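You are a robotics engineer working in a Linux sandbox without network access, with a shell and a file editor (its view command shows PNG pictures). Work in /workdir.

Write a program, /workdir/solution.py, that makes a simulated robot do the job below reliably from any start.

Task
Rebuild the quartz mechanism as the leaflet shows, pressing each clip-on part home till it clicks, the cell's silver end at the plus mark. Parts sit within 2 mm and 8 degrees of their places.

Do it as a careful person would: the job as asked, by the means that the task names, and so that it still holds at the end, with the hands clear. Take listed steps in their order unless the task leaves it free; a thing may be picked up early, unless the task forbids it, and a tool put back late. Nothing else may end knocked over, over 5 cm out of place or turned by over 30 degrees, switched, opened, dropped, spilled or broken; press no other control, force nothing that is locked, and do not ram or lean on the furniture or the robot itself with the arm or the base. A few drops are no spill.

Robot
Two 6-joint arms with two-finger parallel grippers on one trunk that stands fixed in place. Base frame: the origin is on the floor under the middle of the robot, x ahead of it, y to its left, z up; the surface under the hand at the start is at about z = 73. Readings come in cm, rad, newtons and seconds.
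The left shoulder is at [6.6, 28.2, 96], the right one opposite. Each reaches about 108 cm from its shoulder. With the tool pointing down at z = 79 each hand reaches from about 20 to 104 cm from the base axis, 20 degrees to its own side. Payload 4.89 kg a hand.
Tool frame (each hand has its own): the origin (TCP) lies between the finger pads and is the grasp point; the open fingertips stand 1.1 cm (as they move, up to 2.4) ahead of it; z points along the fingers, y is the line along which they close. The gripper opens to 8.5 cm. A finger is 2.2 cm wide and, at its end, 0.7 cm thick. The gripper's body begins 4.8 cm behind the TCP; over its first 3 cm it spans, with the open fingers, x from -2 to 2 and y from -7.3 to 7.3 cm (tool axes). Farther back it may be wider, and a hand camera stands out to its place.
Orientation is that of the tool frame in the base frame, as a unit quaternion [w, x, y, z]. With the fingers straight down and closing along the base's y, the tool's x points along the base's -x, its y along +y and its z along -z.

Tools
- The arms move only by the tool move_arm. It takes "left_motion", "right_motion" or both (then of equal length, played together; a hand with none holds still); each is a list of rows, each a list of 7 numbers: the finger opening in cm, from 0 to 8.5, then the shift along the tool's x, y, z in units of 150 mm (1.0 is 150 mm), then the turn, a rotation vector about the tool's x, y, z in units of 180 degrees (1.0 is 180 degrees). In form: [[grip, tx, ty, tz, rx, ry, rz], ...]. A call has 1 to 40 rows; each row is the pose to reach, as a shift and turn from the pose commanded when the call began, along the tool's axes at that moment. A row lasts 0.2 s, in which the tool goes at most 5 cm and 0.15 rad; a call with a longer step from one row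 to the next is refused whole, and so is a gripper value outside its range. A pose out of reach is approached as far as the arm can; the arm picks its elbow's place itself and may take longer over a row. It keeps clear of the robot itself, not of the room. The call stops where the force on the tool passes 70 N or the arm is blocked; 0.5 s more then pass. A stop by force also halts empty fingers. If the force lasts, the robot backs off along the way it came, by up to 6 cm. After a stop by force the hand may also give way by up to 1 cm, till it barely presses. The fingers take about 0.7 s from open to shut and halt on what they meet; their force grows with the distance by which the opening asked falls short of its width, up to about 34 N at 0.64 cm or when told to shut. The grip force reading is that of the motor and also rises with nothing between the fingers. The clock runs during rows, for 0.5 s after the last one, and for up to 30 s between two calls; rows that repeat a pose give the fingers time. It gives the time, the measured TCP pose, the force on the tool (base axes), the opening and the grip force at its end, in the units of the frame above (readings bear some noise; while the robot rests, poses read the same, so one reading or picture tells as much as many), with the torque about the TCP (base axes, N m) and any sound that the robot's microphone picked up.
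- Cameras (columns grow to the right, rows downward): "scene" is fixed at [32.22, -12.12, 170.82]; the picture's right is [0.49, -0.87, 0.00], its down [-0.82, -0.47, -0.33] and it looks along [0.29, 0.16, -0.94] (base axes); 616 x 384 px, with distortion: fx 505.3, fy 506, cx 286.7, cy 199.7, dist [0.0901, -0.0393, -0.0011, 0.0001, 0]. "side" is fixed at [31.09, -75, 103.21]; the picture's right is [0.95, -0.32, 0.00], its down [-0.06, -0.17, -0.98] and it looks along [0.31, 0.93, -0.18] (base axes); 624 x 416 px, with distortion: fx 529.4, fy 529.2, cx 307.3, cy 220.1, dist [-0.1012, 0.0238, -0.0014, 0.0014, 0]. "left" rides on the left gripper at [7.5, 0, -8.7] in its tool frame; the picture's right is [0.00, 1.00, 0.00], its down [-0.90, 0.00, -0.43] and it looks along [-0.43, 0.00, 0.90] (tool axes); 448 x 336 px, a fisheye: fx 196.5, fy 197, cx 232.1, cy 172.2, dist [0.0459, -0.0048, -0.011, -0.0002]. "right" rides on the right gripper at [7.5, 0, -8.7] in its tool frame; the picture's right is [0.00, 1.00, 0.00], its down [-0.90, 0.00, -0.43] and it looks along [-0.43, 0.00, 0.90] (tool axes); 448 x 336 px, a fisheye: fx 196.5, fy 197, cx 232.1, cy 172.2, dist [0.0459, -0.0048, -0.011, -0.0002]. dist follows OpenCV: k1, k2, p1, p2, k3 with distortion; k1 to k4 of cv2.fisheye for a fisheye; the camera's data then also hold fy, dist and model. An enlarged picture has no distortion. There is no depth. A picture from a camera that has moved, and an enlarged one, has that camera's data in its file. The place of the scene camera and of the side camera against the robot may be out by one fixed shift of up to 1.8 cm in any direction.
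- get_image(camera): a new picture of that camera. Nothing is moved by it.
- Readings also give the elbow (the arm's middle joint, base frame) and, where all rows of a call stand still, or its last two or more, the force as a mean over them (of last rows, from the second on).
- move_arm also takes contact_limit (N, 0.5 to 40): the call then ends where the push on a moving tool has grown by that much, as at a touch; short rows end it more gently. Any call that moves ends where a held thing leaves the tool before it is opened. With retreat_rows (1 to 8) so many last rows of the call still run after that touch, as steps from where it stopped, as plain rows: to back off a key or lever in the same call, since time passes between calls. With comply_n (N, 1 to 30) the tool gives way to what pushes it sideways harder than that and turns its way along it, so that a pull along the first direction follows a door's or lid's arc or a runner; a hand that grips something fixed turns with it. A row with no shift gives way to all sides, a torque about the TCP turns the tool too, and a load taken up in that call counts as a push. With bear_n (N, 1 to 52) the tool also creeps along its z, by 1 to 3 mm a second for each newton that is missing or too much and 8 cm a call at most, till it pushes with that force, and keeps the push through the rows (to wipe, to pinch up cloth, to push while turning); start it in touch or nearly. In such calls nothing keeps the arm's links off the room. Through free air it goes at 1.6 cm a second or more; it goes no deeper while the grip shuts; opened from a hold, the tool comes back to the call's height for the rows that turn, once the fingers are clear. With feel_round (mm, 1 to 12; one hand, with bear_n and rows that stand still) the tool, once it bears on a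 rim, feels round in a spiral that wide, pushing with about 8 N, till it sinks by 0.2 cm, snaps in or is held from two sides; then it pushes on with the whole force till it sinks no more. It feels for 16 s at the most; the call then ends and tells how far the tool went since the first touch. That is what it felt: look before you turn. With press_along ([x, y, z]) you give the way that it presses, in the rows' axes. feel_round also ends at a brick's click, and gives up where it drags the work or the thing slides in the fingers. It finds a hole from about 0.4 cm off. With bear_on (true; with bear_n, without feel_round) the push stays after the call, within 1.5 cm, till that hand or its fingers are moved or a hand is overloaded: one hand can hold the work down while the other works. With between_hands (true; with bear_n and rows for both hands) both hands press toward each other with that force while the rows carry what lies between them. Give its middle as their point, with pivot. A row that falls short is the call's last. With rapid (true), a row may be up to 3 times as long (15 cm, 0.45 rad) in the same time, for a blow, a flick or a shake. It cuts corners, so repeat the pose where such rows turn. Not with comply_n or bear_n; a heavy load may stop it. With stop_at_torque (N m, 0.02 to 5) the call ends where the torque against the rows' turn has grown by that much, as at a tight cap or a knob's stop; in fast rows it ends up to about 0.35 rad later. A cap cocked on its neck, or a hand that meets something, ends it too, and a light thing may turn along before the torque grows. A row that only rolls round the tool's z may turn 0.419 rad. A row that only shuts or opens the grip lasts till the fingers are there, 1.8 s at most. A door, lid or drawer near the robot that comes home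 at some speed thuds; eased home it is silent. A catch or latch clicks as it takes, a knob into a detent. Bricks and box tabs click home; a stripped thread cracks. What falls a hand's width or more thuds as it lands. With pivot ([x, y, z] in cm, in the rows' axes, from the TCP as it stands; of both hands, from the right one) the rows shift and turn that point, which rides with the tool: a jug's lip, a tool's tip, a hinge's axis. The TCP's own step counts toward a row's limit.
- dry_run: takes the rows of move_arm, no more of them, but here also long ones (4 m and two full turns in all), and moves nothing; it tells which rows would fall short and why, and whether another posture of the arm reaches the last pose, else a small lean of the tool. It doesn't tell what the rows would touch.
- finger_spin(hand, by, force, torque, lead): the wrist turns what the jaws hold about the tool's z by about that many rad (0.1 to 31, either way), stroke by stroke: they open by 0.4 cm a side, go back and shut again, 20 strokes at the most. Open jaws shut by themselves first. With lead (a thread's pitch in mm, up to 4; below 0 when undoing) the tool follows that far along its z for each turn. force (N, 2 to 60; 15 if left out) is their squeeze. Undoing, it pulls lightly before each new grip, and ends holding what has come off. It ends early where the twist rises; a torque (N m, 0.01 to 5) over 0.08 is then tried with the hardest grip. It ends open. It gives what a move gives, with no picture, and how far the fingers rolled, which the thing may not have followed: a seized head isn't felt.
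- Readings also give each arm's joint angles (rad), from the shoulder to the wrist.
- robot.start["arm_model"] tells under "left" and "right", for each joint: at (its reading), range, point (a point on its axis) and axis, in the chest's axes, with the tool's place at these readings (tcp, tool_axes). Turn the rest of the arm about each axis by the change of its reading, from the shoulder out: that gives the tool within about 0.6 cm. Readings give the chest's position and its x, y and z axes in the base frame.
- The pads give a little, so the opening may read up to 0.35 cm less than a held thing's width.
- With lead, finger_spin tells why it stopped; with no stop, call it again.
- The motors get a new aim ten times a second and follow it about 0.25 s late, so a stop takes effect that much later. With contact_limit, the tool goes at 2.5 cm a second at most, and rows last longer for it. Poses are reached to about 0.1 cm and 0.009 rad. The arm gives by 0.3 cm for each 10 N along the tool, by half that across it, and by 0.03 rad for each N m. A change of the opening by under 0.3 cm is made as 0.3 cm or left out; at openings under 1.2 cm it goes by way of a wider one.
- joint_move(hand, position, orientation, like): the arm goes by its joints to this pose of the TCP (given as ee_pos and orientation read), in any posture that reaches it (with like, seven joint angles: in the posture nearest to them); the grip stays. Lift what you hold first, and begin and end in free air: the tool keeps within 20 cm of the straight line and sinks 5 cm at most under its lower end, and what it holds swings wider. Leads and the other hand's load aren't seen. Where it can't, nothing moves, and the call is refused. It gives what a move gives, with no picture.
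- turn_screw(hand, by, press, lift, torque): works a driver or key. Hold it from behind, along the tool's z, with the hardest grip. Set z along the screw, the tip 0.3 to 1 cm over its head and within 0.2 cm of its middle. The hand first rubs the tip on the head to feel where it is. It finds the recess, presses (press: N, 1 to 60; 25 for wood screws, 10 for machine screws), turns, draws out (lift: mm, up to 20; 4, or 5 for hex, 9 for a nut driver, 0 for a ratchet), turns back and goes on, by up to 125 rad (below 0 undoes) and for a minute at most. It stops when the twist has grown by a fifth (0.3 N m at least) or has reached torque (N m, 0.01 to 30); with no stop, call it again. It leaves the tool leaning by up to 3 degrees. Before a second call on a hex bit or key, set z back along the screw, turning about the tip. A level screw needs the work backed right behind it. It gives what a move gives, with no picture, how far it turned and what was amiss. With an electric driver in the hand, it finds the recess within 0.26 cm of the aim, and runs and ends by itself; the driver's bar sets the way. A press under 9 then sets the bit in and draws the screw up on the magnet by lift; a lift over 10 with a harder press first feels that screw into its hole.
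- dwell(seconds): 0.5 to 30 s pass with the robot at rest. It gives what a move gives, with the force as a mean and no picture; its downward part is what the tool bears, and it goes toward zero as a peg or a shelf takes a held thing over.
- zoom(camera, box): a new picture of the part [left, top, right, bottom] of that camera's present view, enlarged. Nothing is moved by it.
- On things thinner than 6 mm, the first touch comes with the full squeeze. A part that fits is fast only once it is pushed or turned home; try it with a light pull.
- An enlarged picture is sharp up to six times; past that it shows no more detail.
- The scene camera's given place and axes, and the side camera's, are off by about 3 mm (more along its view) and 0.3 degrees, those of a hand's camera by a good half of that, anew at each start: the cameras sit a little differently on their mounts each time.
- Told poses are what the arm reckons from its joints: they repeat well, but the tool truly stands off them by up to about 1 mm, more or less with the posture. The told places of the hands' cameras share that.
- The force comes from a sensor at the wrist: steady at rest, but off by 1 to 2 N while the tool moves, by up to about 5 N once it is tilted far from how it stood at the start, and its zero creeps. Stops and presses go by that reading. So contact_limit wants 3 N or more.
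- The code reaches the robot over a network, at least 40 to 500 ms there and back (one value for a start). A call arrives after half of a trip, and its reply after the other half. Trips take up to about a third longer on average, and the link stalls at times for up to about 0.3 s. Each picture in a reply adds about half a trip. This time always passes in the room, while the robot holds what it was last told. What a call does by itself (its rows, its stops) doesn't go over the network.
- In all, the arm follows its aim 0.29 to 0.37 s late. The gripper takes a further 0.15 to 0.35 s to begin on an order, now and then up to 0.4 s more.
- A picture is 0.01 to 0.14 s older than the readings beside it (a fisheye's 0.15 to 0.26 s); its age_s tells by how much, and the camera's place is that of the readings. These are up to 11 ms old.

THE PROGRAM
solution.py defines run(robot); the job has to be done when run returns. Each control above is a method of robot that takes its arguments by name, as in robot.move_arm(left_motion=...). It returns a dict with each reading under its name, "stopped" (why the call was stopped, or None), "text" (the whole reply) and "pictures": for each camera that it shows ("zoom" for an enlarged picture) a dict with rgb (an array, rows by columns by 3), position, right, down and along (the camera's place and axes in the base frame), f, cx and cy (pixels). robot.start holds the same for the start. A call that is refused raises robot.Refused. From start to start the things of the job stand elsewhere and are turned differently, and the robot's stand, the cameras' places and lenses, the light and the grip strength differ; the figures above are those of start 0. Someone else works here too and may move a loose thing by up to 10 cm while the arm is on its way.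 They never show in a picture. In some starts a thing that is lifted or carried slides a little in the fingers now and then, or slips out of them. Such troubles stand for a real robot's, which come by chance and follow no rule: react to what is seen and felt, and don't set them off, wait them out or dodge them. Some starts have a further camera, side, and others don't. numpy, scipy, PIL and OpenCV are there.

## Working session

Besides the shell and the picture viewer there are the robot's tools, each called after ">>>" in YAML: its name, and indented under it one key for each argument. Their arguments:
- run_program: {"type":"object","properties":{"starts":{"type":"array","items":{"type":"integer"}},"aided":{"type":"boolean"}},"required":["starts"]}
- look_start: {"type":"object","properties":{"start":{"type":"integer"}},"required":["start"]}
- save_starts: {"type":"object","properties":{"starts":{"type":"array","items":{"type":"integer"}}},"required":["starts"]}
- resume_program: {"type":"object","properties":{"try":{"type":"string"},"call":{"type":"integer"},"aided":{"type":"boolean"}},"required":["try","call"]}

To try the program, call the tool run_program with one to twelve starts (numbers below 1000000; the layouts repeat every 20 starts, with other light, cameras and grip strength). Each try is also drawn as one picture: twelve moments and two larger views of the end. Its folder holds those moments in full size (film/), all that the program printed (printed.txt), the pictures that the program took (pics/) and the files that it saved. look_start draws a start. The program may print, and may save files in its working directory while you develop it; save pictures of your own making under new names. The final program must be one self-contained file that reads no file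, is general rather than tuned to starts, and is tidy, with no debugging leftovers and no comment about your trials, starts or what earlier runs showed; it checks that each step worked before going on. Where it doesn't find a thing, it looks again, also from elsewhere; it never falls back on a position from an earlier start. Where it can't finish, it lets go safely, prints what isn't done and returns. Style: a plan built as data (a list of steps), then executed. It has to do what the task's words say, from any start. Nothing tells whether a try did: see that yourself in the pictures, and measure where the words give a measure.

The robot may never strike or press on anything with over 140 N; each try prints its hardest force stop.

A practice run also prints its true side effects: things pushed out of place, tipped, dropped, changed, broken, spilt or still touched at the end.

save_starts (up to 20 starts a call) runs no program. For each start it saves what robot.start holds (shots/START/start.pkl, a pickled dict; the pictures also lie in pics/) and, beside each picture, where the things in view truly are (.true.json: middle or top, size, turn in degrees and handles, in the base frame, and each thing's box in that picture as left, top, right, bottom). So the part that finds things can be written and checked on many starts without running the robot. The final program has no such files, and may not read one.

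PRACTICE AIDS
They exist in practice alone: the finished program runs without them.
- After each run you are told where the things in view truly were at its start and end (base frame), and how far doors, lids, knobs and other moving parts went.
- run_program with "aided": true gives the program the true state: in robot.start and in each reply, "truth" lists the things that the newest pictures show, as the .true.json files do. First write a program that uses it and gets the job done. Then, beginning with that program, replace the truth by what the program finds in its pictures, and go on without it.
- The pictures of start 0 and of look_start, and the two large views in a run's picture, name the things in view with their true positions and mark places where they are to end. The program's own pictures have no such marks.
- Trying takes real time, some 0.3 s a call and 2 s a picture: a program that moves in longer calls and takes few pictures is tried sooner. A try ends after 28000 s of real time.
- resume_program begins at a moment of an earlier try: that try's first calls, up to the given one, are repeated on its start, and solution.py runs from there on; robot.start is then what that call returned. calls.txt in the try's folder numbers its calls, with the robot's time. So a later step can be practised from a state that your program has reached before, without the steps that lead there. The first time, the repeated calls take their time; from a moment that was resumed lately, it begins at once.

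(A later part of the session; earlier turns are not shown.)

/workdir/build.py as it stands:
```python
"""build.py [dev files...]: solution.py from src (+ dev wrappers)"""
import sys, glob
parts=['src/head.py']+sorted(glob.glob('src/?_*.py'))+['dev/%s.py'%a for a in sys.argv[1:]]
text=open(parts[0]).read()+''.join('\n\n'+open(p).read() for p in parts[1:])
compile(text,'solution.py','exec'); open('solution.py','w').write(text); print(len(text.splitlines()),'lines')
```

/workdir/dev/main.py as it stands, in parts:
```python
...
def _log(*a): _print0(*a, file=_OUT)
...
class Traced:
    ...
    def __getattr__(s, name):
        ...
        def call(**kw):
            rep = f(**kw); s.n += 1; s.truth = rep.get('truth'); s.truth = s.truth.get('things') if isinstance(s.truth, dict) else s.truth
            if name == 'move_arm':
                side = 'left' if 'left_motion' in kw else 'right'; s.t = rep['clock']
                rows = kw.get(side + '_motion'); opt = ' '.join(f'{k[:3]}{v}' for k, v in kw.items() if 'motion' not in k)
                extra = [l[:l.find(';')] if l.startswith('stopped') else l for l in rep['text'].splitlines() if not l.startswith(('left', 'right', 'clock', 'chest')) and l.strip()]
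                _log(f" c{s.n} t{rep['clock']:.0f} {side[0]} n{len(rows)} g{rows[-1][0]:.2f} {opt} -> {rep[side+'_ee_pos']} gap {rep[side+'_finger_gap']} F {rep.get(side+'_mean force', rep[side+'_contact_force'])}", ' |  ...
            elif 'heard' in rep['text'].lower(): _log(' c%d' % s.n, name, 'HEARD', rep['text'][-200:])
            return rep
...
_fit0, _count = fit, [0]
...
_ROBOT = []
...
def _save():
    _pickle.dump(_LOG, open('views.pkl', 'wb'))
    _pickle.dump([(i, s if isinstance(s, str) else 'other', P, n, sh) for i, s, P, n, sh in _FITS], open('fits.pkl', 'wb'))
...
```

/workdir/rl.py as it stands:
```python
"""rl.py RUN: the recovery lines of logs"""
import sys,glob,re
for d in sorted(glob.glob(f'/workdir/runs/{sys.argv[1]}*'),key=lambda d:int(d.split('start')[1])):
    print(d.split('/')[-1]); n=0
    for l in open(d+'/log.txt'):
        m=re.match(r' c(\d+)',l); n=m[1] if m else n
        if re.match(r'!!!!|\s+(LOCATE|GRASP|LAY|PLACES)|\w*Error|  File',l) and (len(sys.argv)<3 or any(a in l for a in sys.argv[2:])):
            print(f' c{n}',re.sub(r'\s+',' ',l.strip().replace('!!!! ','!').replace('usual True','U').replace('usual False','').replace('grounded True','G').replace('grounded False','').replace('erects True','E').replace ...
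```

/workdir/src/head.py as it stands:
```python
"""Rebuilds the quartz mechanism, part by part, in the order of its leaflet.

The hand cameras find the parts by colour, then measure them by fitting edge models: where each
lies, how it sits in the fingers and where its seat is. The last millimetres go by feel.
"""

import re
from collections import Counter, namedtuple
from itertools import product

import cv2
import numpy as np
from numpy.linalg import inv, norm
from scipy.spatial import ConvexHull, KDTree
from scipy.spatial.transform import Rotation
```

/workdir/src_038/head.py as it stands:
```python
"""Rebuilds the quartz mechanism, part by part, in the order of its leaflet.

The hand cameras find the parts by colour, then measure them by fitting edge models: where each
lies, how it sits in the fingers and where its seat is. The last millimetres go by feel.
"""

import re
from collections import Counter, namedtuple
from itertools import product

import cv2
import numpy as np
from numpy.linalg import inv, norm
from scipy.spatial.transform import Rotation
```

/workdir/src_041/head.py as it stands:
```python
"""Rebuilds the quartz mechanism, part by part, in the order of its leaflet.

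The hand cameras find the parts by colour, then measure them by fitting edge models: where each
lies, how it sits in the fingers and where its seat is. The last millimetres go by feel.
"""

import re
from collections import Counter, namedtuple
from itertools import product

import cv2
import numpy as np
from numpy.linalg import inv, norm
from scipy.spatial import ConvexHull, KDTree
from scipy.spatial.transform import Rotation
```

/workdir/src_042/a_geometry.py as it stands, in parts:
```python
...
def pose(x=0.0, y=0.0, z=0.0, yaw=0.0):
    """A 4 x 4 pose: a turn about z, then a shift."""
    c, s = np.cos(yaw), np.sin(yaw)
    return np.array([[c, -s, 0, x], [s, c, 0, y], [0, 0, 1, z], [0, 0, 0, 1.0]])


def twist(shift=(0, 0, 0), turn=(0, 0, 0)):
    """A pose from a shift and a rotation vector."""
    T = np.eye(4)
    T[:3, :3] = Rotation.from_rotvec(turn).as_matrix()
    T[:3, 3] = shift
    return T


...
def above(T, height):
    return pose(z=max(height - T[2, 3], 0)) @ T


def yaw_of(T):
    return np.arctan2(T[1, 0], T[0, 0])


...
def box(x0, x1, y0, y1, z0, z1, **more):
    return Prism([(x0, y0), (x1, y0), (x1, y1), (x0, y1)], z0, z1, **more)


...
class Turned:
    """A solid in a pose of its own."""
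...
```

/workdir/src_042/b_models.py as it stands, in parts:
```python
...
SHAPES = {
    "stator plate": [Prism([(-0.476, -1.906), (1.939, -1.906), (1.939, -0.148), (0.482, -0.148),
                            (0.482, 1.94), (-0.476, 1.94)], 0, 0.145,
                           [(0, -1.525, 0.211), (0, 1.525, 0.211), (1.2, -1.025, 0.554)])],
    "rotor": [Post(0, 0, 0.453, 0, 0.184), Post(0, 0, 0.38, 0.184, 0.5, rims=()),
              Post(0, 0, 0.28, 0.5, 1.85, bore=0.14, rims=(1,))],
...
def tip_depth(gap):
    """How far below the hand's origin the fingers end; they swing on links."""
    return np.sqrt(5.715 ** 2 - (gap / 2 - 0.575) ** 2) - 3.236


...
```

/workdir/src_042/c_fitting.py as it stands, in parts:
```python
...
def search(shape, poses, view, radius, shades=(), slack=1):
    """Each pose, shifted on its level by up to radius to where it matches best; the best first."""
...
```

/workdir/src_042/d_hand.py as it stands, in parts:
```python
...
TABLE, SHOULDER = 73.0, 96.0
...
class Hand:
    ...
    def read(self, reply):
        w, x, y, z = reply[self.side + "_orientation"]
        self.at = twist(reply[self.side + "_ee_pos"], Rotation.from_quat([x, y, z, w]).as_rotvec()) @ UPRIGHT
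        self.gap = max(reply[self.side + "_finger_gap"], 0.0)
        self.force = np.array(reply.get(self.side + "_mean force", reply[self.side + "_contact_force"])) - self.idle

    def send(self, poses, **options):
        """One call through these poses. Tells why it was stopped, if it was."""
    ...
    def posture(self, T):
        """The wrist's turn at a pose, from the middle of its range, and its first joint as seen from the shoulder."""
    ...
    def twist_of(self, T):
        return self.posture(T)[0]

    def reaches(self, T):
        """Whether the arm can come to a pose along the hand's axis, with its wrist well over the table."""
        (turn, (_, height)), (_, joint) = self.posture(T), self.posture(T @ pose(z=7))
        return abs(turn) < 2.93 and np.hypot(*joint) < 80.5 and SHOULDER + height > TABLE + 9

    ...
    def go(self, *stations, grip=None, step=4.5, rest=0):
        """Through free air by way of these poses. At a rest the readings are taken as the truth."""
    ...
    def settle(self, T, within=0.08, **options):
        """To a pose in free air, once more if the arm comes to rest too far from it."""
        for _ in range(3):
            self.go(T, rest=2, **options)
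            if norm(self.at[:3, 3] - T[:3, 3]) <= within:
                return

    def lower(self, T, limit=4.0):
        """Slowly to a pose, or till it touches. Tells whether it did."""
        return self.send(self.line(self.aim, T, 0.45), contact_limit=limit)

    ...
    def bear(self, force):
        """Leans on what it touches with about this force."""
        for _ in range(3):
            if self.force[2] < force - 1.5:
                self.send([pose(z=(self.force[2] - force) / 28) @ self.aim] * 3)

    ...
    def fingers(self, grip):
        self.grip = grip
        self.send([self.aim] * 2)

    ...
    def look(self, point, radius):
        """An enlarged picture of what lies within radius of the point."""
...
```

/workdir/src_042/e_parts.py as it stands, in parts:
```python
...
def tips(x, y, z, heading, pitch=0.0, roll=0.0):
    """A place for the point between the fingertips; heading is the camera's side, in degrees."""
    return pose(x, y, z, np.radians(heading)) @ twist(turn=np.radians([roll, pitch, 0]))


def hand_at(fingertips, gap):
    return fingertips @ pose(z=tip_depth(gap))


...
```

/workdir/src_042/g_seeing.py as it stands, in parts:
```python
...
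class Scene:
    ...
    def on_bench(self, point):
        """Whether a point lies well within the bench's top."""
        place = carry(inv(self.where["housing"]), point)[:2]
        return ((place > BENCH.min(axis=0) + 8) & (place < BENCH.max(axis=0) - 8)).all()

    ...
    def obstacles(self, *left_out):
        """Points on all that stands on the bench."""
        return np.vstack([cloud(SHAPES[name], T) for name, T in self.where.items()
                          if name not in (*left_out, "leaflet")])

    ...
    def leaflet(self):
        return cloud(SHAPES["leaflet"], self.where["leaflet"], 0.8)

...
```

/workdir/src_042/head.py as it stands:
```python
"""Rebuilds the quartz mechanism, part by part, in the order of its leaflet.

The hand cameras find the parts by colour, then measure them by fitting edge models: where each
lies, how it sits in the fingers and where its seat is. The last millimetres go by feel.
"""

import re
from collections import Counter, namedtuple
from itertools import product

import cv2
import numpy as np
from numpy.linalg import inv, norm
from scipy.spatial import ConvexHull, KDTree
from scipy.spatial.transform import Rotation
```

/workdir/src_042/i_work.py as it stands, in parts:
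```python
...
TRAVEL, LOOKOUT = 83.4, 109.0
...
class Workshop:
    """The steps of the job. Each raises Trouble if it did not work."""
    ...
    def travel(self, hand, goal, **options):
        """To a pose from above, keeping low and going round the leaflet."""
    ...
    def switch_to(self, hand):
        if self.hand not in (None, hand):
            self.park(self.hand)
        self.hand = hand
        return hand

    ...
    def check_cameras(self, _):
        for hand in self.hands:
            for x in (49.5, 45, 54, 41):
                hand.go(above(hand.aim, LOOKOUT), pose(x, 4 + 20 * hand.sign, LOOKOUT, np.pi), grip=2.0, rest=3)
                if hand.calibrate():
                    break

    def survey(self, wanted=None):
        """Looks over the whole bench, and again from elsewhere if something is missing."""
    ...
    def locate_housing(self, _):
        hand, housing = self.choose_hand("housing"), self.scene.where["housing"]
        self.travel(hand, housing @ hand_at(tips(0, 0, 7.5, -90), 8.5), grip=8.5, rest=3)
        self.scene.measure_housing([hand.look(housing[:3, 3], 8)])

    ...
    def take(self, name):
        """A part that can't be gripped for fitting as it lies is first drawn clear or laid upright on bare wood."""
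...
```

```bash
cd /workdir && for s in 0 6 2; do python3 rl.py 042_start$s '!' LOCATE GRASP LAY | grep -E "contact|start" | sed 's/pics \[[^]]*\] around \[[^]]*\]//; s/merit /m/; s/the fingers //; s/ [0-9]*s$//; s/ contact//g; s/share [0-9.]* //; s/at \[[^]]*\] //' | cut -c1-100; done
```

```text
042_start0
 c260 !examine (silver): DROPPED
 c268 LOCATE silver  sup 0.48 tilt 154 TRUE ([66.7, -4.2, 73.9], 157)
 c268 GRASP silver m3.28 w 1.20 op 2.10 head 90 pitch -14 roll 3 lay 0.89
 c274 !take (silver): met something over the silver
 c282 LOCATE silver  sup 0.49 tilt 154 TRUE ([66.7, -4.2, 73.9], 157)
 c282 GRASP silver m3.17 w 1.20 op 2.10 head -88 pitch -11 roll -2 lay 0.87
 c288 !take (silver): met something over the silver
 c296 LOCATE silver  sup 0.52 tilt 154 TRUE ([66.7, -4.2, 73.9], 157)
 c296 GRASP silver m3.27 w 1.20 op 2.10 head -89 pitch 14 roll -2 lay 0.93
 c302 !take (silver): met something over the silver
 c310 LOCATE silver  sup 0.53 tilt 157 TRUE ([66.7, -4.2, 73.9], 157)
 c310 GRASP silver m3.26 w 1.20 op 2.10 head 91 pitch -11 roll 0 lay 1.00
 c316 !take (silver): met something over the silver
 c324 LOCATE silver  sup 0.48 tilt 155 TRUE ([66.7, -4.2, 73.9], 157)
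 c324 GRASP silver m3.26 w 1.20 op 2.10 head -89 pitch 13 roll -1 lay 0.99
 c330 !take (silver): met something over the silver
 c331 !GAVE UP silver
 c342 !examine (gold): DROPPED
 c350 LOCATE gold  sup 0.58 tilt 90 TRUE ([67.8, -1.2, 73.1], 85)
 c350 GRASP gold m1.45 w 1.20 op 2.10 G head -85 pitch -42 roll 0 lay 0.16
 c361 LAY gold cost 0.16 PROP pitch 36 roll 0 tilt 12 drop 0.00
 c373 LOCATE gold  sup 0.72 tilt 84 TRUE ([53.4, -18.3, 73.1], 85)
 c373 GRASP gold m2.02 w 1.20 op 2.10 G head -179 pitch -24 roll -0 lay 0.76
 c383 LAY gold cost 0.79 pitch -18 roll 0 tilt 78 drop 0.03
 c395 LOCATE gold  sup 0.7 tilt 84 TRUE ([51.1, -7.8, 73.1], 85)
 c395 GRASP gold m1.97 w 1.20 op 2.10 G head -0 pitch 36 roll -0 lay 0.16
 c405 LAY gold cost 0.16 PROP pitch -36 roll 0 tilt 12 drop 0.00
 c418 LOCATE gold  sup 0.85 tilt 17 TRUE ([54.3, -18.4, 73.9], 17)
 c418 GRASP gold m3.99 w 0.13 op 2.08 U E head 91 pitch -0 roll 0 lay 0.14
042_start6
 c152 !examine (silver): DROPPED
 c160 LOCATE silver  sup 0.69 tilt 85 TRUE ([74.0, -0.9, 73.1], 85)
 c160 GRASP silver None
 c160 GRASP drag silver (array([73.8, -1. , 75.8]), -80, -30, array([-0.6, -2.3, 0. ]))
 c175 LOCATE silver  sup 0.63 tilt 84 TRUE ([73.7, -1.3, 73.1], 85)
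 c175 GRASP silver m2.01 w 1.20 op 2.10 G head 54 pitch -36 roll 0 lay 0.19
 c187 LAY silver cost 0.16 PROP pitch 36 roll 0 tilt 12 drop 0.00
 c200 LOCATE silver  sup 0.56 tilt 25 TRUE ([51.3, -20.8, 73.8], 25)
 c200 GRASP silver m4.48 w 0.13 op 2.59 U E head 94 pitch 0 roll 0 lay 0.14
 c248 !press_home (silver): the silver did not click
 c257 LOCATE silver  sup 0.81 tilt 52 TRUE ([67.4, 10.4, 75.2], 53)
 c257 GRASP silver m2.85 w 1.20 op 2.10 head -90 pitch -4 roll 1 lay 0.16
 c265 LAY silver cost 0.16 PROP pitch 36 roll 0 tilt 12 drop -0.00
 c278 LOCATE silver  sup 0.63 tilt 86 TRUE ([50.5, -21.9, 73.1], 85)
 c278 GRASP silver m1.83 w 1.20 op 2.10 G head -175 pitch -26 roll -2 lay 0.73
 c287 !take (silver): missed the silver
 c296 LOCATE silver  sup 0.77 tilt 84 TRUE ([50.2, -21.7, 73.1], 85)
 c296 GRASP silver m1.78 w 1.20 op 2.10 G head -174 pitch -48 roll 0 lay 0.30
 c306 LAY silver cost 0.20 PROP pitch 24 roll 0 tilt 12 drop 0.03
 c318 LOCATE silver  sup 0.68 tilt 24 TRUE ([51.2, -19.8, 73.8], 23)
 c318 GRASP silver m4.40 w 0.13 op 2.49 U E head -87 pitch -0 roll -0 lay 0.14
 c357 !line_up (gold): DROPPED
 c365 LOCATE gold  sup 0.85 tilt 84 TRUE ([68.0, 0.8, 73.6], 85)
 c365 GRASP gold m2.01 w 1.20 op 2.10 G head -129 pitch -24 roll 0 lay 0.76
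 c376 LAY gold cost 0.80 pitch -12 roll 0 tilt 72 drop 0.00
 c377 !take (gold): stopped in row 8 (right hand): the held thing left the tool; the commanded pose 
 c386 LOCATE gold  sup 0.75 tilt 84 TRUE ([61.9, -3.8, 73.1], 85)
 c386 GRASP gold m1.92 w 1.20 op 2.10 G head 44 pitch -24 roll 0 lay 0.74
 c398 LAY gold cost 0.77 pitch -30 roll 0 tilt 90 drop 0.09
 c410 LOCATE gold  sup 0.68 tilt 84 TRUE ([49.5, 3.6, 73.1], 85)
 c410 GRASP gold m2.05 w 1.20 op 2.10 G head -93 pitch 36 roll 0 lay 0.18
 c421 LAY gold cost 0.18 PROP pitch -36 roll 0 tilt 12 drop 0.01
 c434 LOCATE gold  sup 0.79 tilt 22 TRUE ([54.2, -26.2, 73.8], 21)
 c434 GRASP gold m4.29 w 0.13 op 2.38 U E head -177 pitch -0 roll 0 lay 0.14
 c445 !take (gold): the gold is not in the fingers
 c454 LOCATE gold  sup 0.63 tilt 84 TRUE ([54.3, -27.0, 73.1], 85)
 c454 GRASP gold m2.01 w 1.20 op 2.10 G head -87 pitch -24 roll 0 lay 0.76
 c464 LAY gold cost 0.77 pitch -18 roll 0 tilt 78 drop 0.01
 c478 LOCATE gold  sup 0.61 tilt 84 TRUE ([49.4, 3.5, 73.1], 85)
 c478 GRASP gold m1.95 w 1.20 op 2.10 G head 91 pitch -48 roll -0 lay 0.15
 c488 LAY gold cost 0.15 PROP pitch 24 roll 0 tilt 12 drop -0.00
 c500 LOCATE gold  sup 0.76 tilt 86 TRUE ([50.4, -20.9, 73.1], 85)
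 c500 GRASP gold m1.74 w 1.20 op 2.10 G head -178 pitch -26 roll 3 lay 0.72
 c509 !take (gold): missed the gold
 c518 LOCATE gold  sup 0.86 tilt 84 TRUE ([49.9, -22.1, 73.1], 85)
 c518 GRASP gold m2.12 w 1.20 op 2.10 G head -17 pitch 24 roll 0 lay 0.77
 c528 LAY gold cost 0.74 PROP pitch -48 roll 0 tilt 12 drop 0.37
 c541 LOCATE gold  sup 0.81 tilt 12 TRUE ([54.3, -26.2, 73.9], 12)
 c541 GRASP gold m3.65 w 0.13 op 1.75 U E head 174 pitch -0 roll 0 lay 0.14
042_start2
 c277 !line_up (silver): DROPPED
 c285 LOCATE silver  sup 0.79 tilt 84 TRUE ([57.4, 2.3, 74.6], 85)
 c285 GRASP silver None
 c285 GRASP drag silver (array([57.5, 1.9, 77.2]), 60, -30, array([-1.2, 0.3, 0. ]))
 c301 LOCATE silver  sup 0.68 tilt 86 TRUE ([56.6, 2.4, 74.6], 85)
 c301 GRASP silver None
 c301 GRASP drag silver None
 c301 !take (silver): there is no room to take the silver
 c310 LOCATE silver  sup 0.63 tilt 87 TRUE ([56.6, 2.4, 74.6], 85)
 c310 GRASP silver None
 c310 GRASP drag silver None
 c310 !take (silver): there is no room to take the silver
 c319 LOCATE silver  sup 0.73 tilt 84 TRUE ([56.6, 2.4, 74.6], 85)
 c319 GRASP silver None
 c319 GRASP drag silver None
 c319 !take (silver): there is no room to take the silver
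 c328 LOCATE silver  sup 0.62 tilt 85 TRUE ([56.6, 2.4, 74.6], 85)
 c328 GRASP silver None
 c328 GRASP drag silver None
 c328 !take (silver): there is no room to take the silver
 c337 LOCATE silver  sup 0.7 tilt 85 TRUE ([56.6, 2.4, 74.6], 85)
 c337 GRASP silver None
 c337 GRASP drag silver None
 c337 !take (silver): there is no room to take the silver
 c339 !GAVE UP silver
 c350 !examine (gold): DROPPED
 c358 LOCATE gold  sup 0.63 tilt 84 TRUE ([52.0, -12.0, 75.0], 85)
 c358 GRASP gold m1.69 w 1.20 op 2.10 G head -89 pitch -36 roll -0 lay 0.16
 c368 LAY gold cost 0.16 PROP pitch 36 roll 0 tilt 12 drop -0.00
 c382 LOCATE gold  sup 0.79 tilt 91 TRUE ([41.6, -30.2, 73.1], 90)
 c382 GRASP gold m1.44 w 1.20 op 2.10 G head 90 pitch -43 roll -2 lay 0.16
 c391 !take (gold): missed the gold
 c400 LOCATE gold  sup 0.72 tilt 90 TRUE ([41.5, -30.0, 73.1], 90)
 c400 GRASP gold m1.44 w 1.20 op 2.10 G head 86 pitch -42 roll -0 lay 0.16
 c409 !take (gold): missed the gold
 c418 LOCATE gold  sup 0.51 tilt 90 TRUE ([41.8, -29.4, 73.1], 90)
 c424 LOCATE gold  sup 0.69 tilt 96 TRUE ([41.8, -29.4, 73.1], 90)
 c430 LOCATE gold  sup 0.58 tilt 99 TRUE ([41.8, -29.4, 73.1], 90)
 c430 GRASP gold m3.16 w 0.13 op 1.03 head -170 pitch -19 roll -20 lay 1.01
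 c436 !take (gold): missed the gold
 c445 LOCATE gold  sup 0.57 tilt 89 TRUE ([41.8, -29.4, 73.1], 90)
 c445 GRASP gold None
 c445 GRASP drag gold None
 c445 !take (gold): there is no room to take the gold
 c454 LOCATE gold  sup 0.58 tilt 93 TRUE ([41.8, -29.4, 73.1], 90)
 c454 GRASP gold None
 c454 GRASP drag gold None
 c454 !take (gold): there is no room to take the gold
 c456 !GAVE UP gold
```

```bash
cd /workdir && cat > dev/e6.py <<'E'
# flat plates on bare wood: sweep of pinch variants (aided)
SIZES = {'gold contact': (1.2, 1.8, .128), 'circuit card': (3.8, 1.9, .166), 'hanger plate': (3.0, 3.0, .135)}
def spot_plate(h, name, p):
    """middle of the plate, x along its length (pinch across y)"""
    h.go(pose(*p[:2], TABLE + 8.5, np.pi), grip=8.5, rest=3)
    v = h.look((*p[:2], TABLE), 4); t = next(t for t in h.robot.truth if t['name'] == name); c = np.array(t['centre'])
    w, l, th = SIZES[name]
    shape = [box(-l / 2, l / 2, -w / 2, w / 2, 0, th)] if name != 'hanger plate' else [Turned(SHAPES[name][0], pose(yaw=-np.pi / 2) @ pose(0, -1.0))]
    s = search(shape, [pose(*c[:2], TABLE, a) for a in np.radians(range(0, 360, 5))], v, 0.25)[0]
    f = _fit0(shape, s.pose, [v], [.1, .1, .05, 0, 0, .1])
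    return pose(*f.pose[:2, 3], TABLE, yaw_of(f.pose)), t, f.support
def run(robot):
    robot = Traced(robot); _ROBOT.append(robot); shop = Workshop(robot); shop.check_cameras(None); shop.survey(); shop.locate_housing(None)
    sc = shop.scene; extra = np.zeros((0, 3))
    for name, lean in PLATES:
        shop.held = shop.astray = None; shop.take(name); h = shop.hand
        obs = np.vstack([sc.obstacles(name), extra, sc.leaflet()])
        spot = max(product(range(45, 66), range(-40, 10)), key=lambda p: min(norm(obs[:, :2] - p, axis=1).min(), 12) - 0.01 * norm(np.array(p) - h.at[:2, 3]))
        G = pose(*spot, TABLE + .9, yaw_of(h.at @ shop.held)) @ twist(turn=lean) @ inv(shop.held)
        shop.travel(h, pose(z=2) @ G); h.settle(G); h.fingers(h.gap + 1.2); shop.held = None; h.go(h.aim @ pose(z=4), step=1)
        c = np.array([*spot, TABLE])
        for pitch, push, under, more, turn in VARIANTS[name]:
            try:
                P, t, sup = spot_plate(h, name, c); c = P[:3, 3]
                width = SIZES[name][0 if not turn else 1]
                P = P @ pose(-0.55 * (name == 'hanger plate' and not turn), 0, 0, np.pi / 2 * turn)
                Gs = [P @ hand_at(tips(0, 0, 0, k, pitch) @ pose(1.1 * (pitch < 0)), width + .2) for k in (0, 180)]
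                G = min(Gs, key=lambda G: abs(h.twist_of(G)) + 9 * (not h.reaches(G)) + 3 * (np.hypot(*h.posture(G @ pose(z=7))[1]) < 25))
                h.go(above(G, TABLE + 7), grip=width + more); h.settle(pose(z=1.0) @ G)
                h.lower(pose(z=-0.6) @ G, 3.0); z0 = h.at[2, 3] - G[2, 3]
                if push: h.bear(push)
                else: h.send([pose(z=.04) @ h.aim] * 3)
                F, z1 = h.force[2], h.at[2, 3] - G[2, 3]
                h.fingers(0 if under is None else width - under); g1, F1, z2 = h.gap, h.force[2], h.at[2, 3] - G[2, 3]; gf = robot.last[h.side + '_gripper_force']
                h.send([pose(z=k * .25) @ h.aim for k in range(1, 11)]); g2 = h.gap
                h.look(c, 5); u = next((t for t in robot.truth if t['name'] == name), None); ok = u is None or u['centre'][2] > TABLE + 0.9
                _log('EXP', name[:6], f"p{pitch} F{push} u{under} m{more} t{turn} | tilt {t['tilt']} sup {sup:.2f} z {z0:.2f} {z1:.2f} {z2:.2f} F {F:.0f} {F1:.0f} gap {g1:.2f} {g2:.2f} gf {gf} ->", u and (u['centre'][2], u['tilt']), 'OK' if ok else '')
                if ok: h.lower(pose(z=0.05) @ G); h.fingers(h.gap + .8)
                h.go(h.aim @ pose(z=3), grip=max(h.grip, 1))
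            except (Trouble, StopIteration, robot.Refused) as e:
                _log('EXP ERR', name, repr(e)); h.send([pose(z=k) @ h.aim for k in range(1, 5)])
        extra = np.vstack([extra, c]); h.go(pose(*c[:2], TRAVEL, np.pi))
    _save()
PLATES = [('gold contact', (0, .7, 0)), ('circuit card', (-.7, 0, 0)), ('hanger plate', (0, 0, 0))]
_V = [(-30, 25, None, .6, 0), (-45, 25, None, .6, 0), (-30, 42, None, .6, 0), (-30, 9, .05, .6, 0), (-45, 3, .05, .6, 0), (-30, 25, .1, .6, 0),
      (0, 40, None, .6, 0), (-55, 12, None, .6, 0), (-12, 25, .1, .6, 0), (-40, 0, None, .6, 0), (-40, 9, 0, .4, 0), (0, 9, .03, .5, 0)]
VARIANTS = {n: _V for n in SIZES}
E
python3 - <<'E'
s=open('/workdir/dev/main.py').read()
s=s.replace("rep = f(**kw); s.n += 1;","rep = s.last = f(**kw); s.n += 1;")
open('/workdir/dev/main.py','w').write(s)
E
python3 build.py main e6
```

```text
2256 lines
```

>>> run_program:
  starts: [0,4,6]
  aided: true

```text
start 0: the program crashed; ended at 91 s after 40 calls; force stops 0; side effects: q plus is still touched; call case is still touched; picture: runs/044_start0/film.png
truly, at the start (base frame, cm): stator plate middle [68.3, -16.7, 75.0], turned -89.0 degrees; copper coil middle [61.8, -6.7, 75.5], turned -89.0 degrees; rotor middle [56.8, 2.9, 73.9], turned -164.0 degrees; white gear middle [57.9, -0.3, 73.8], turned 29.0 degrees; yellow gear middle [67.0, 23.9, 73.7], turned 88.0 degrees; blue gear middle [55.5, 31.6, 75.5], turned -72.0 degrees; red gear middle [58.9, 21.1, 75.4], turned -72.0 degrees; green gear middle [51.9, 24.6, 75.4], turned -72.0 degrees; circuit card middle [61.6, -11.9, 74.9], turned -89.0 degrees; bridge plate middle [67.7, -9.0, 75.0], turned -89.0 degrees; gold contact middle [61.9, -17.5, 74.9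], turned -89.0 degrees; silver contact middle [62.0, -21.8, 74.9], turned -89.0 degrees; smoky cover middle [50.6, 6.2, 74.1], turned -99.0 degrees; setting wheel middle [81.7, -17.5, 73.6], turned 29.0 degrees; hanger plate middle [68.1, -21.8, 75.0], turned -89.0 degrees; red cell middle [42.0, 6.0, 73.7], turned -36.0 degrees
truly, at the end (base frame, cm): stator plate middle [68.3, -16.7, 75.0], turned -89.0 degrees; copper coil middle [61.8, -6.7, 75.5], turned -89.0 degrees; rotor middle [56.8, 2.9, 73.9], turned -164.0 degrees; white gear middle [57.9, -0.3, 73.8], turned 29.0 degrees; yellow gear middle [67.0, 23.9, 73.7], turned 88.0 degrees; blue gear middle [55.5, 31.6, 75.5], turned -72.0 degrees; red gear middle [58.9, 21.1, 75.4], turned -72.0 degrees; green gear middle [51.9, 24.6, 75.4], turned -72.0 degrees; circuit card middle [61.6, -11.9, 74.9], turned -89.0 degrees; bridge plate middle [67.7, -9.0, 75.0], turned -89.0 degrees; gold contact middle [62.1, -37.7, 75.7], turned -89.0 degrees; silver contact middle [62.0, -21.8, 74.9], turned -89.0 degrees; smoky cover middle [50.6, 6.2, 74.1], turned -99.0 degrees; setting wheel middle [81.7, -17.5, 73.6], turned 29.0 degrees; hanger plate middle [68.1, -21.8, 75.0], turned -89.0 degrees; red cell middle [42.0, 6.0, 73.7], turned -36.0 degrees
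Traceback (most recent call last):
  File "solution.py", line 2229, in run
    shop.travel(h, pose(z=2) @ G); h.settle(G); h.fingers(h.gap + 1.2); shop.held = None; h.go(h.aim @ pose(z=4), step=1)
                                   ~~~~~~~~^^^
  File "solution.py", line 745, in settle
    self.go(T, rest=2, **options)
    ~~~~~~~^^^^^^^^^^^^^^^^^^^^^^
  File "solution.py", line 735, in go
    raise Trouble(stopped or f"the {self.side} arm fell short")
<run_path>.Trouble: the right arm fell short

start 4: the program crashed; ended at 72 s after 40 calls; force stops 0; side effects: q plus is still touched; call case is still touched; picture: runs/044_start4/film.png
truly, at the start (base frame, cm): stator plate middle [57.1, -16.6, 75.0], turned -83.0 degrees; copper coil middle [49.5, -7.3, 75.5], turned -83.0 degrees; rotor middle [61.9, 9.6, 73.9], turned 100.0 degrees; white gear middle [64.4, 20.3, 73.8], turned 177.0 degrees; yellow gear middle [31.7, 10.0, 73.7], turned -169.0 degrees; blue gear middle [55.8, 39.4, 75.5], turned -81.0 degrees; red gear middle [57.6, 28.5, 75.4], turned -81.0 degrees; green gear middle [51.2, 33.1, 75.4], turned -81.0 degrees; circuit card middle [49.9, -12.5, 74.9], turned -83.0 degrees; bridge plate middle [55.7, -8.9, 75.0], turned -83.0 degrees; gold contact middle [50.8, -18.1, 74.9], turned -83.0 degrees; silver contact middle [51.3, -22.3, 74.9], turned -83.0 degrees; smoky cover middle [39.2, 20.9, 74.1], turned -54.0 degrees; setting wheel middle [38.9, -0.4, 73.6], turned 146.0 degrees; hanger plate middle [57.4, -21.6, 75.0], turned -83.0 degrees; red cell middle [34.7, -16.6, 73.7], turned 45.0 degrees
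truly, at the end (base frame, cm): stator plate middle [57.1, -16.6, 75.0], turned -83.0 degrees; copper coil middle [49.5, -7.3, 75.5], turned -83.0 degrees; rotor middle [61.9, 9.6, 73.9], turned 100.0 degrees; white gear middle [64.4, 20.3, 73.8], turned 177.0 degrees; yellow gear middle [31.7, 10.0, 73.7], turned -169.0 degrees; blue gear middle [55.8, 39.4, 75.5], turned -81.0 degrees; red gear middle [57.6, 28.5, 75.4], turned -81.0 degrees; green gear middle [51.2, 33.1, 75.4], turned -81.0 degrees; circuit card middle [49.9, -12.5, 74.9], turned -83.0 degrees; bridge plate middle [55.7, -9.0, 75.0], turned -83.0 degrees; gold contact middle [53.2, -37.7, 75.7], turned -83.0 degrees; silver contact middle [51.3, -22.3, 74.9], turned -83.0 degrees; smoky cover middle [39.2, 20.9, 74.1], turned -54.0 degrees; setting wheel middle [38.9, -0.4, 73.6], turned 146.0 degrees; hanger plate middle [57.4, -21.6, 75.0], turned -83.0 degrees; red cell middle [34.7, -16.6, 73.7], turned 45.0 degrees
Traceback (most recent call last):
  File "solution.py", line 2229, in run
    shop.travel(h, pose(z=2) @ G); h.settle(G); h.fingers(h.gap + 1.2); shop.held = None; h.go(h.aim @ pose(z=4), step=1)
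                                   ~~~~~~~~^^^
  File "solution.py", line 745, in settle
    self.go(T, rest=2, **options)
    ~~~~~~~^^^^^^^^^^^^^^^^^^^^^^
  File "solution.py", line 735, in go
    raise Trouble(stopped or f"the {self.side} arm fell short")
<run_path>.Trouble: the right arm fell short

start 6: the program crashed; ended at 63 s after 38 calls; force stops 0; side effects: q plus is still touched; picture: runs/044_start6/film.png
truly, at the start (base frame, cm): stator plate middle [65.2, -17.7, 75.0], turned -87.0 degrees; copper coil middle [58.2, -8.0, 75.5], turned -87.0 degrees; rotor middle [73.6, 0.9, 73.9], turned 68.0 degrees; white gear middle [59.3, 40.5, 73.8], turned 121.0 degrees; yellow gear middle [70.5, 18.5, 73.7], turned -74.0 degrees; blue gear middle [71.2, 38.0, 75.5], turned -91.0 degrees; red gear middle [71.1, 27.0, 75.4], turned -91.0 degrees; green gear middle [65.6, 32.6, 75.4], turned -91.0 degrees; circuit card middle [58.3, -13.2, 74.9], turned -87.0 degrees; bridge plate middle [64.3, -10.0, 75.0], turned -87.0 degrees; gold contact middle [58.8, -18.8, 74.9], turned -87.0 degrees; silver contact middle [59.1, -23.0, 74.9], turned -87.0 degrees; smoky cover middle [52.0, 20.7, 74.1], turned 157.0 degrees; setting wheel middle [75.0, -17.0, 73.6], turned -88.0 degrees; hanger plate middle [65.2, -22.8, 75.0], turned -87.0 degrees; red cell middle [46.6, -5.8, 73.7], turned 124.0 degrees
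truly, at the end (base frame, cm): stator plate middle [65.2, -17.7, 75.0], turned -87.0 degrees; copper coil middle [58.2, -8.0, 75.5], turned -87.0 degrees; rotor middle [73.6, 0.9, 73.9], turned 68.0 degrees; white gear middle [59.3, 40.5, 73.8], turned 121.0 degrees; yellow gear middle [70.5, 18.5, 73.7], turned -74.0 degrees; blue gear middle [71.2, 38.0, 75.5], turned -91.0 degrees; red gear middle [71.1, 27.0, 75.4], turned -91.0 degrees; green gear middle [65.6, 32.6, 75.4], turned -91.0 degrees; circuit card middle [58.3, -13.2, 74.9], turned -87.0 degrees; bridge plate middle [64.3, -10.0, 75.0], turned -87.0 degrees; gold contact middle [58.8, -25.3, 80.6], turned -87.0 degrees; silver contact middle [59.1, -23.0, 74.9], turned -87.0 degrees; smoky cover middle [52.0, 20.7, 74.1], turned 157.0 degrees; setting wheel middle [75.0, -17.0, 73.6], turned -88.0 degrees; hanger plate middle [65.2, -22.8, 75.0], turned -87.0 degrees; red cell middle [46.6, -5.8, 73.7], turned 124.0 degrees
Traceback (most recent call last):
  File "solution.py", line 2229, in run
    shop.travel(h, pose(z=2) @ G); h.settle(G); h.fingers(h.gap + 1.2); shop.held = None; h.go(h.aim @ pose(z=4), step=1)
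    ~~~~~~~~~~~^^^^^^^^^^^^^^^^^^
  File "solution.py", line 1603, in travel
    hand.go(*route, goal, step=2.0 if hand.grip == 0 else 4.5, **options)
    ~~~~~~~^^^^^^^^^^^^^^^^^^^^^^^^^^^^^^^^^^^^^^^^^^^^^^^^^^^^^^^^^^^^^^
  File "solution.py", line 735, in go
    raise Trouble(stopped or f"the {self.side} arm fell short")
<run_path>.Trouble: the left arm fell short
```

View /workdir/start0/pics/000_scene.png

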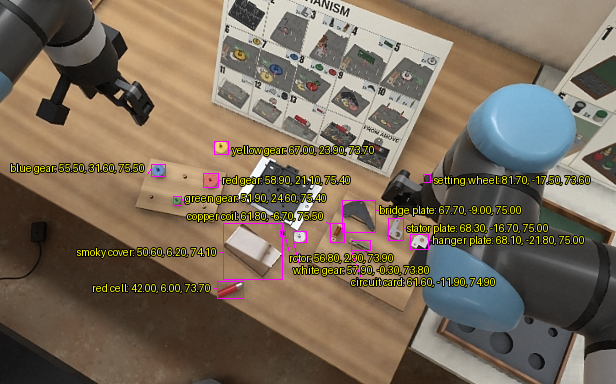

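```bash
cd /workdir && tail -5 runs/044_start0/log.txt | cut -c1-200; grep -E "^ c" runs/044_start0/log.txt | tail -3 | cut -c1-200; grep -E "^ c" runs/044_start6/log.txt | tail -3 | cut -c1-200; grep -n "BENCH" src/f_finding.py
```

```text
 c36 t80 r n3 g1.13 con4.0 -> [62.23, -17.51, 77.84] gap 1.12 F [0.6, -0.1, 1.2] 
 c37 t83 r n2 g0.00  -> [62.23, -17.5, 77.85] gap 0.14 F [0.79, 0.21, 1.26] 
 c38 t84 r n3 g0.00  -> [62.23, -17.5, 80.32] gap 0.14 F [0.5, -0.2, 0.0] 
 c39 t89 r n17 g0.00  -> [62.44, -39.67, 78.74] gap 0.14 F [1.3, -1.9, 1.1] 
 c40 t91 r n3 g0.00  -> [62.46, -40.0, 77.51] gap 0.2 F [-1.64, -8.5, 21.44] 
 c38 t84 r n3 g0.00  -> [62.23, -17.5, 80.32] gap 0.14 F [0.5, -0.2, 0.0] 
 c39 t89 r n17 g0.00  -> [62.44, -39.67, 78.74] gap 0.14 F [1.3, -1.9, 1.1] 
 c40 t91 r n3 g0.00  -> [62.46, -40.0, 77.51] gap 0.2 F [-1.64, -8.5, 21.44] 
 c36 t60 l n2 g0.00  -> [59.1, -18.74, 77.79] gap 0.16 F [-0.16, 0.03, 0.2] 
 c37 t61 l n3 g0.00  -> [59.11, -18.73, 80.31] gap 0.16 F [0.1, -0.4, -0.7] 
 c38 t63 l n16 g0.00  -> [59.15, -26.0, 83.36] gap 0.16 F [-0.2, 0.3, -0.2] 
47:BENCH = oblong(-70, 35, -24, 50)  # its top, from the jig that is fixed on it
```

```bash
cd /workdir && python3 - <<'E'
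s=open('/workdir/dev/e6.py').read()
s=s.replace("spot = max(product(range(45, 66), range(-40, 10)),","spot = max([p for p in product(range(46, 72), range(-16, 45 if h.sign > 0 else 12)) if sc.on_bench((*p, TABLE))],")
s=s.replace("shop.held = shop.astray = None; shop.take(name); h = shop.hand","""shop.held = shop.astray = None; shop.take(name); h = shop.hand; h.go(above(h.aim, TRAVEL))""")
s=s.replace("shop.travel(h, pose(z=2) @ G);","shop.travel(h, pose(*spot, TRAVEL, yaw_of(h.aim))); h.go(pose(z=3) @ G);")
s=s.replace("(0, .7, 0)","(0, .55, 0)").replace("(-.7, 0, 0)","(-.55, 0, 0)")
s=s.replace("    sc = shop.scene; extra","    shop.choose_hand = lambda name: shop.switch_to(shop.hands[0])\n    sc = shop.scene; extra")
open('/workdir/dev/e6.py','w').write(s)
E
python3 build.py main e6
```

```text
2257 lines
```

>>> run_program:
  starts: [5,6,7]
  aided: true

```text
start 5: the program ran to its end; ended at 869 s after 509 calls; force stops 0; side effects: none; picture: runs/045_start5/film.png
truly, at the start (base frame, cm): stator plate middle [77.6, -17.0, 75.0], turned -93.0 degrees; copper coil middle [71.7, -6.5, 75.5], turned -93.0 degrees; rotor middle [78.2, 23.6, 73.9], turned 102.0 degrees; white gear middle [67.1, -1.0, 73.8], turned -62.0 degrees; yellow gear middle [72.3, 34.1, 74.7], turned 178.0 degrees; blue gear middle [68.9, 38.7, 75.5], turned -76.0 degrees; red gear middle [71.6, 28.0, 75.4], turned -76.0 degrees; green gear middle [64.8, 32.0, 75.4], turned -76.0 degrees; circuit card middle [71.2, -11.7, 74.9], turned -93.0 degrees; bridge plate middle [77.5, -9.2, 75.0], turned -93.0 degrees; gold contact middle [71.1, -17.4, 74.9], turned -93.0 degrees; silver contact middle [70.9, -21.6, 74.9], turned -93.0 degrees; smoky cover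 middle [58.6, 12.7, 74.1], turned 137.0 degrees; setting wheel middle [59.0, 3.8, 73.6], turned 108.0 degrees; hanger plate middle [77.0, -22.0, 75.0], turned -93.0 degrees; red cell middle [64.0, -14.7, 74.7], turned 11.0 degrees
truly, at the end (base frame, cm): stator plate middle [77.6, -17.0, 75.0], turned -93.0 degrees; copper coil middle [71.7, -6.5, 75.5], turned -93.0 degrees; rotor middle [78.2, 23.6, 73.9], turned 102.0 degrees; white gear middle [67.1, -1.0, 73.8], turned -62.0 degrees; yellow gear middle [72.3, 34.1, 74.7], turned 178.0 degrees; blue gear middle [68.9, 38.7, 75.5], turned -76.0 degrees; red gear middle [71.6, 28.0, 75.4], turned -76.0 degrees; green gear middle [64.8, 32.0, 75.4], turned -76.0 degrees; circuit card middle [56.4, -9.2, 73.2], turned -120.0 degrees; bridge plate middle [77.5, -9.2, 75.0], turned -93.0 degrees; gold contact middle [57.5, -4.5, 73.1], turned -84.0 degrees; silver contact middle [70.9, -21.6, 74.9], turned -93.0 degrees; smoky cover middle [58.6, 12.7, 74.1], turned 137.0 degrees; setting wheel middle [59.0, 3.8, 73.6], turned 108.0 degrees; hanger plate middle [62.6, -0.3, 73.1], turned -90.0 degrees; red cell middle [64.0, -14.5, 74.7], turned 11.0 degrees

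start 6: the program ran to its end; ended at 842 s after 518 calls; force stops 0; side effects: none; picture: runs/045_start6/film.png
truly, at the start (base frame, cm): stator plate middle [65.2, -17.7, 75.0], turned -87.0 degrees; copper coil middle [58.2, -8.0, 75.5], turned -87.0 degrees; rotor middle [73.6, 0.9, 73.9], turned 68.0 degrees; white gear middle [59.3, 40.5, 73.8], turned 121.0 degrees; yellow gear middle [70.5, 18.5, 73.7], turned -74.0 degrees; blue gear middle [71.2, 38.0, 75.5], turned -91.0 degrees; red gear middle [71.1, 27.0, 75.4], turned -91.0 degrees; green gear middle [65.6, 32.6, 75.4], turned -91.0 degrees; circuit card middle [58.3, -13.2, 74.9], turned -87.0 degrees; bridge plate middle [64.3, -10.0, 75.0], turned -87.0 degrees; gold contact middle [58.8, -18.8, 74.9], turned -87.0 degrees; silver contact middle [59.1, -23.0, 74.9], turned -87.0 degrees; smoky cover middle [52.0, 20.7, 74.1], turned 157.0 degrees; setting wheel middle [75.0, -17.0, 73.6], turned -88.0 degrees; hanger plate middle [65.2, -22.8, 75.0], turned -87.0 degrees; red cell middle [46.6, -5.8, 73.7], turned 124.0 degrees
truly, at the end (base frame, cm): stator plate middle [65.2, -17.7, 75.0], turned -87.0 degrees; copper coil middle [58.2, -8.0, 75.5], turned -87.0 degrees; rotor middle [73.6, 0.9, 73.9], turned 68.0 degrees; white gear middle [59.3, 40.5, 73.8], turned 121.0 degrees; yellow gear middle [70.5, 18.5, 73.7], turned -74.0 degrees; blue gear middle [71.2, 38.0, 75.5], turned -91.0 degrees; red gear middle [71.1, 27.0, 75.4], turned -91.0 degrees; green gear middle [65.6, 32.6, 75.4], turned -91.0 degrees; circuit card middle [48.3, 0.2, 73.2], turned -114.0 degrees; bridge plate middle [64.3, -10.0, 75.0], turned -87.0 degrees; gold contact middle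 [47.7, 5.4, 73.1], turned -85.0 degrees; silver contact middle [59.1, -23.0, 74.9], turned -87.0 degrees; smoky cover middle [52.0, 20.7, 74.1], turned 157.0 degrees; setting wheel middle [75.0, -17.0, 73.6], turned -88.0 degrees; hanger plate middle [52.8, 10.9, 73.1], turned -86.0 degrees; red cell middle [46.6, -5.8, 73.7], turned 124.0 degrees

start 7: the program ran to its end; ended at 879 s after 517 calls; force stops 1, the hardest at 70 N; side effects: none; picture: runs/045_start7/film.png
truly, at the start (base frame, cm): stator plate middle [73.3, -19.3, 75.0], turned -102.0 degrees; copper coil middle [69.2, -8.1, 75.5], turned -102.0 degrees; rotor middle [65.9, 0.1, 73.9], turned -76.0 degrees; white gear middle [72.7, 34.1, 73.8], turned 29.0 degrees; yellow gear middle [83.3, 13.5, 73.7], turned 100.0 degrees; blue gear middle [72.4, 28.8, 75.5], turned -90.0 degrees; red gear middle [72.4, 17.8, 75.4], turned -90.0 degrees; green gear middle [66.8, 23.3, 75.4], turned -90.0 degrees; circuit card middle [67.8, -13.1, 74.9], turned -102.0 degrees; bridge plate middle [74.5, -11.7, 75.0], turned -102.0 degrees; gold contact middle [66.9, -18.6, 74.9], turned -102.0 degrees; silver contact middle [65.9, -22.8, 74.9], turned -102.0 degrees; smoky cover middle [60.4, 7.1, 74.1], turned 17.0 degrees; setting wheel middle [55.0, -27.7, 73.6], turned -27.0 degrees; hanger plate middle [71.9, -24.2, 75.0], turned -102.0 degrees; red cell middle [70.2, -30.4, 73.7], turned -46.0 degrees
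truly, at the end (base frame, cm): stator plate middle [73.3, -19.3, 75.0], turned -102.0 degrees; copper coil middle [69.2, -8.1, 75.5], turned -102.0 degrees; rotor middle [67.7, 0.4, 73.3], turned 32.0 degrees; white gear middle [72.7, 34.1, 73.8], turned 29.0 degrees; yellow gear middle [83.3, 13.5, 73.7], turned 100.0 degrees; blue gear middle [72.4, 28.8, 75.5], turned -90.0 degrees; red gear middle [72.4, 17.8, 75.4], turned -90.0 degrees; green gear middle [66.8, 23.3, 75.4], turned -90.0 degrees; circuit card middle [57.2, -1.1, 73.1], turned -178.0 degrees; bridge plate middle [74.5, -11.7, 75.0], turned -102.0 degrees; gold contact middle [57.7, -1.8, 73.1], turned 63.0 degrees; silver contact middle [65.9, -22.8, 74.9], turned -102.0 degrees; smoky cover middle [60.4, 7.1, 74.1], turned 17.0 degrees; setting wheel middle [55.0, -27.7, 73.6], turned -27.0 degrees; hanger plate middle [64.8, 0.5, 73.1], turned -100.0 degrees; red cell middle [70.2, -30.4, 73.7], turned -46.0 degrees
```

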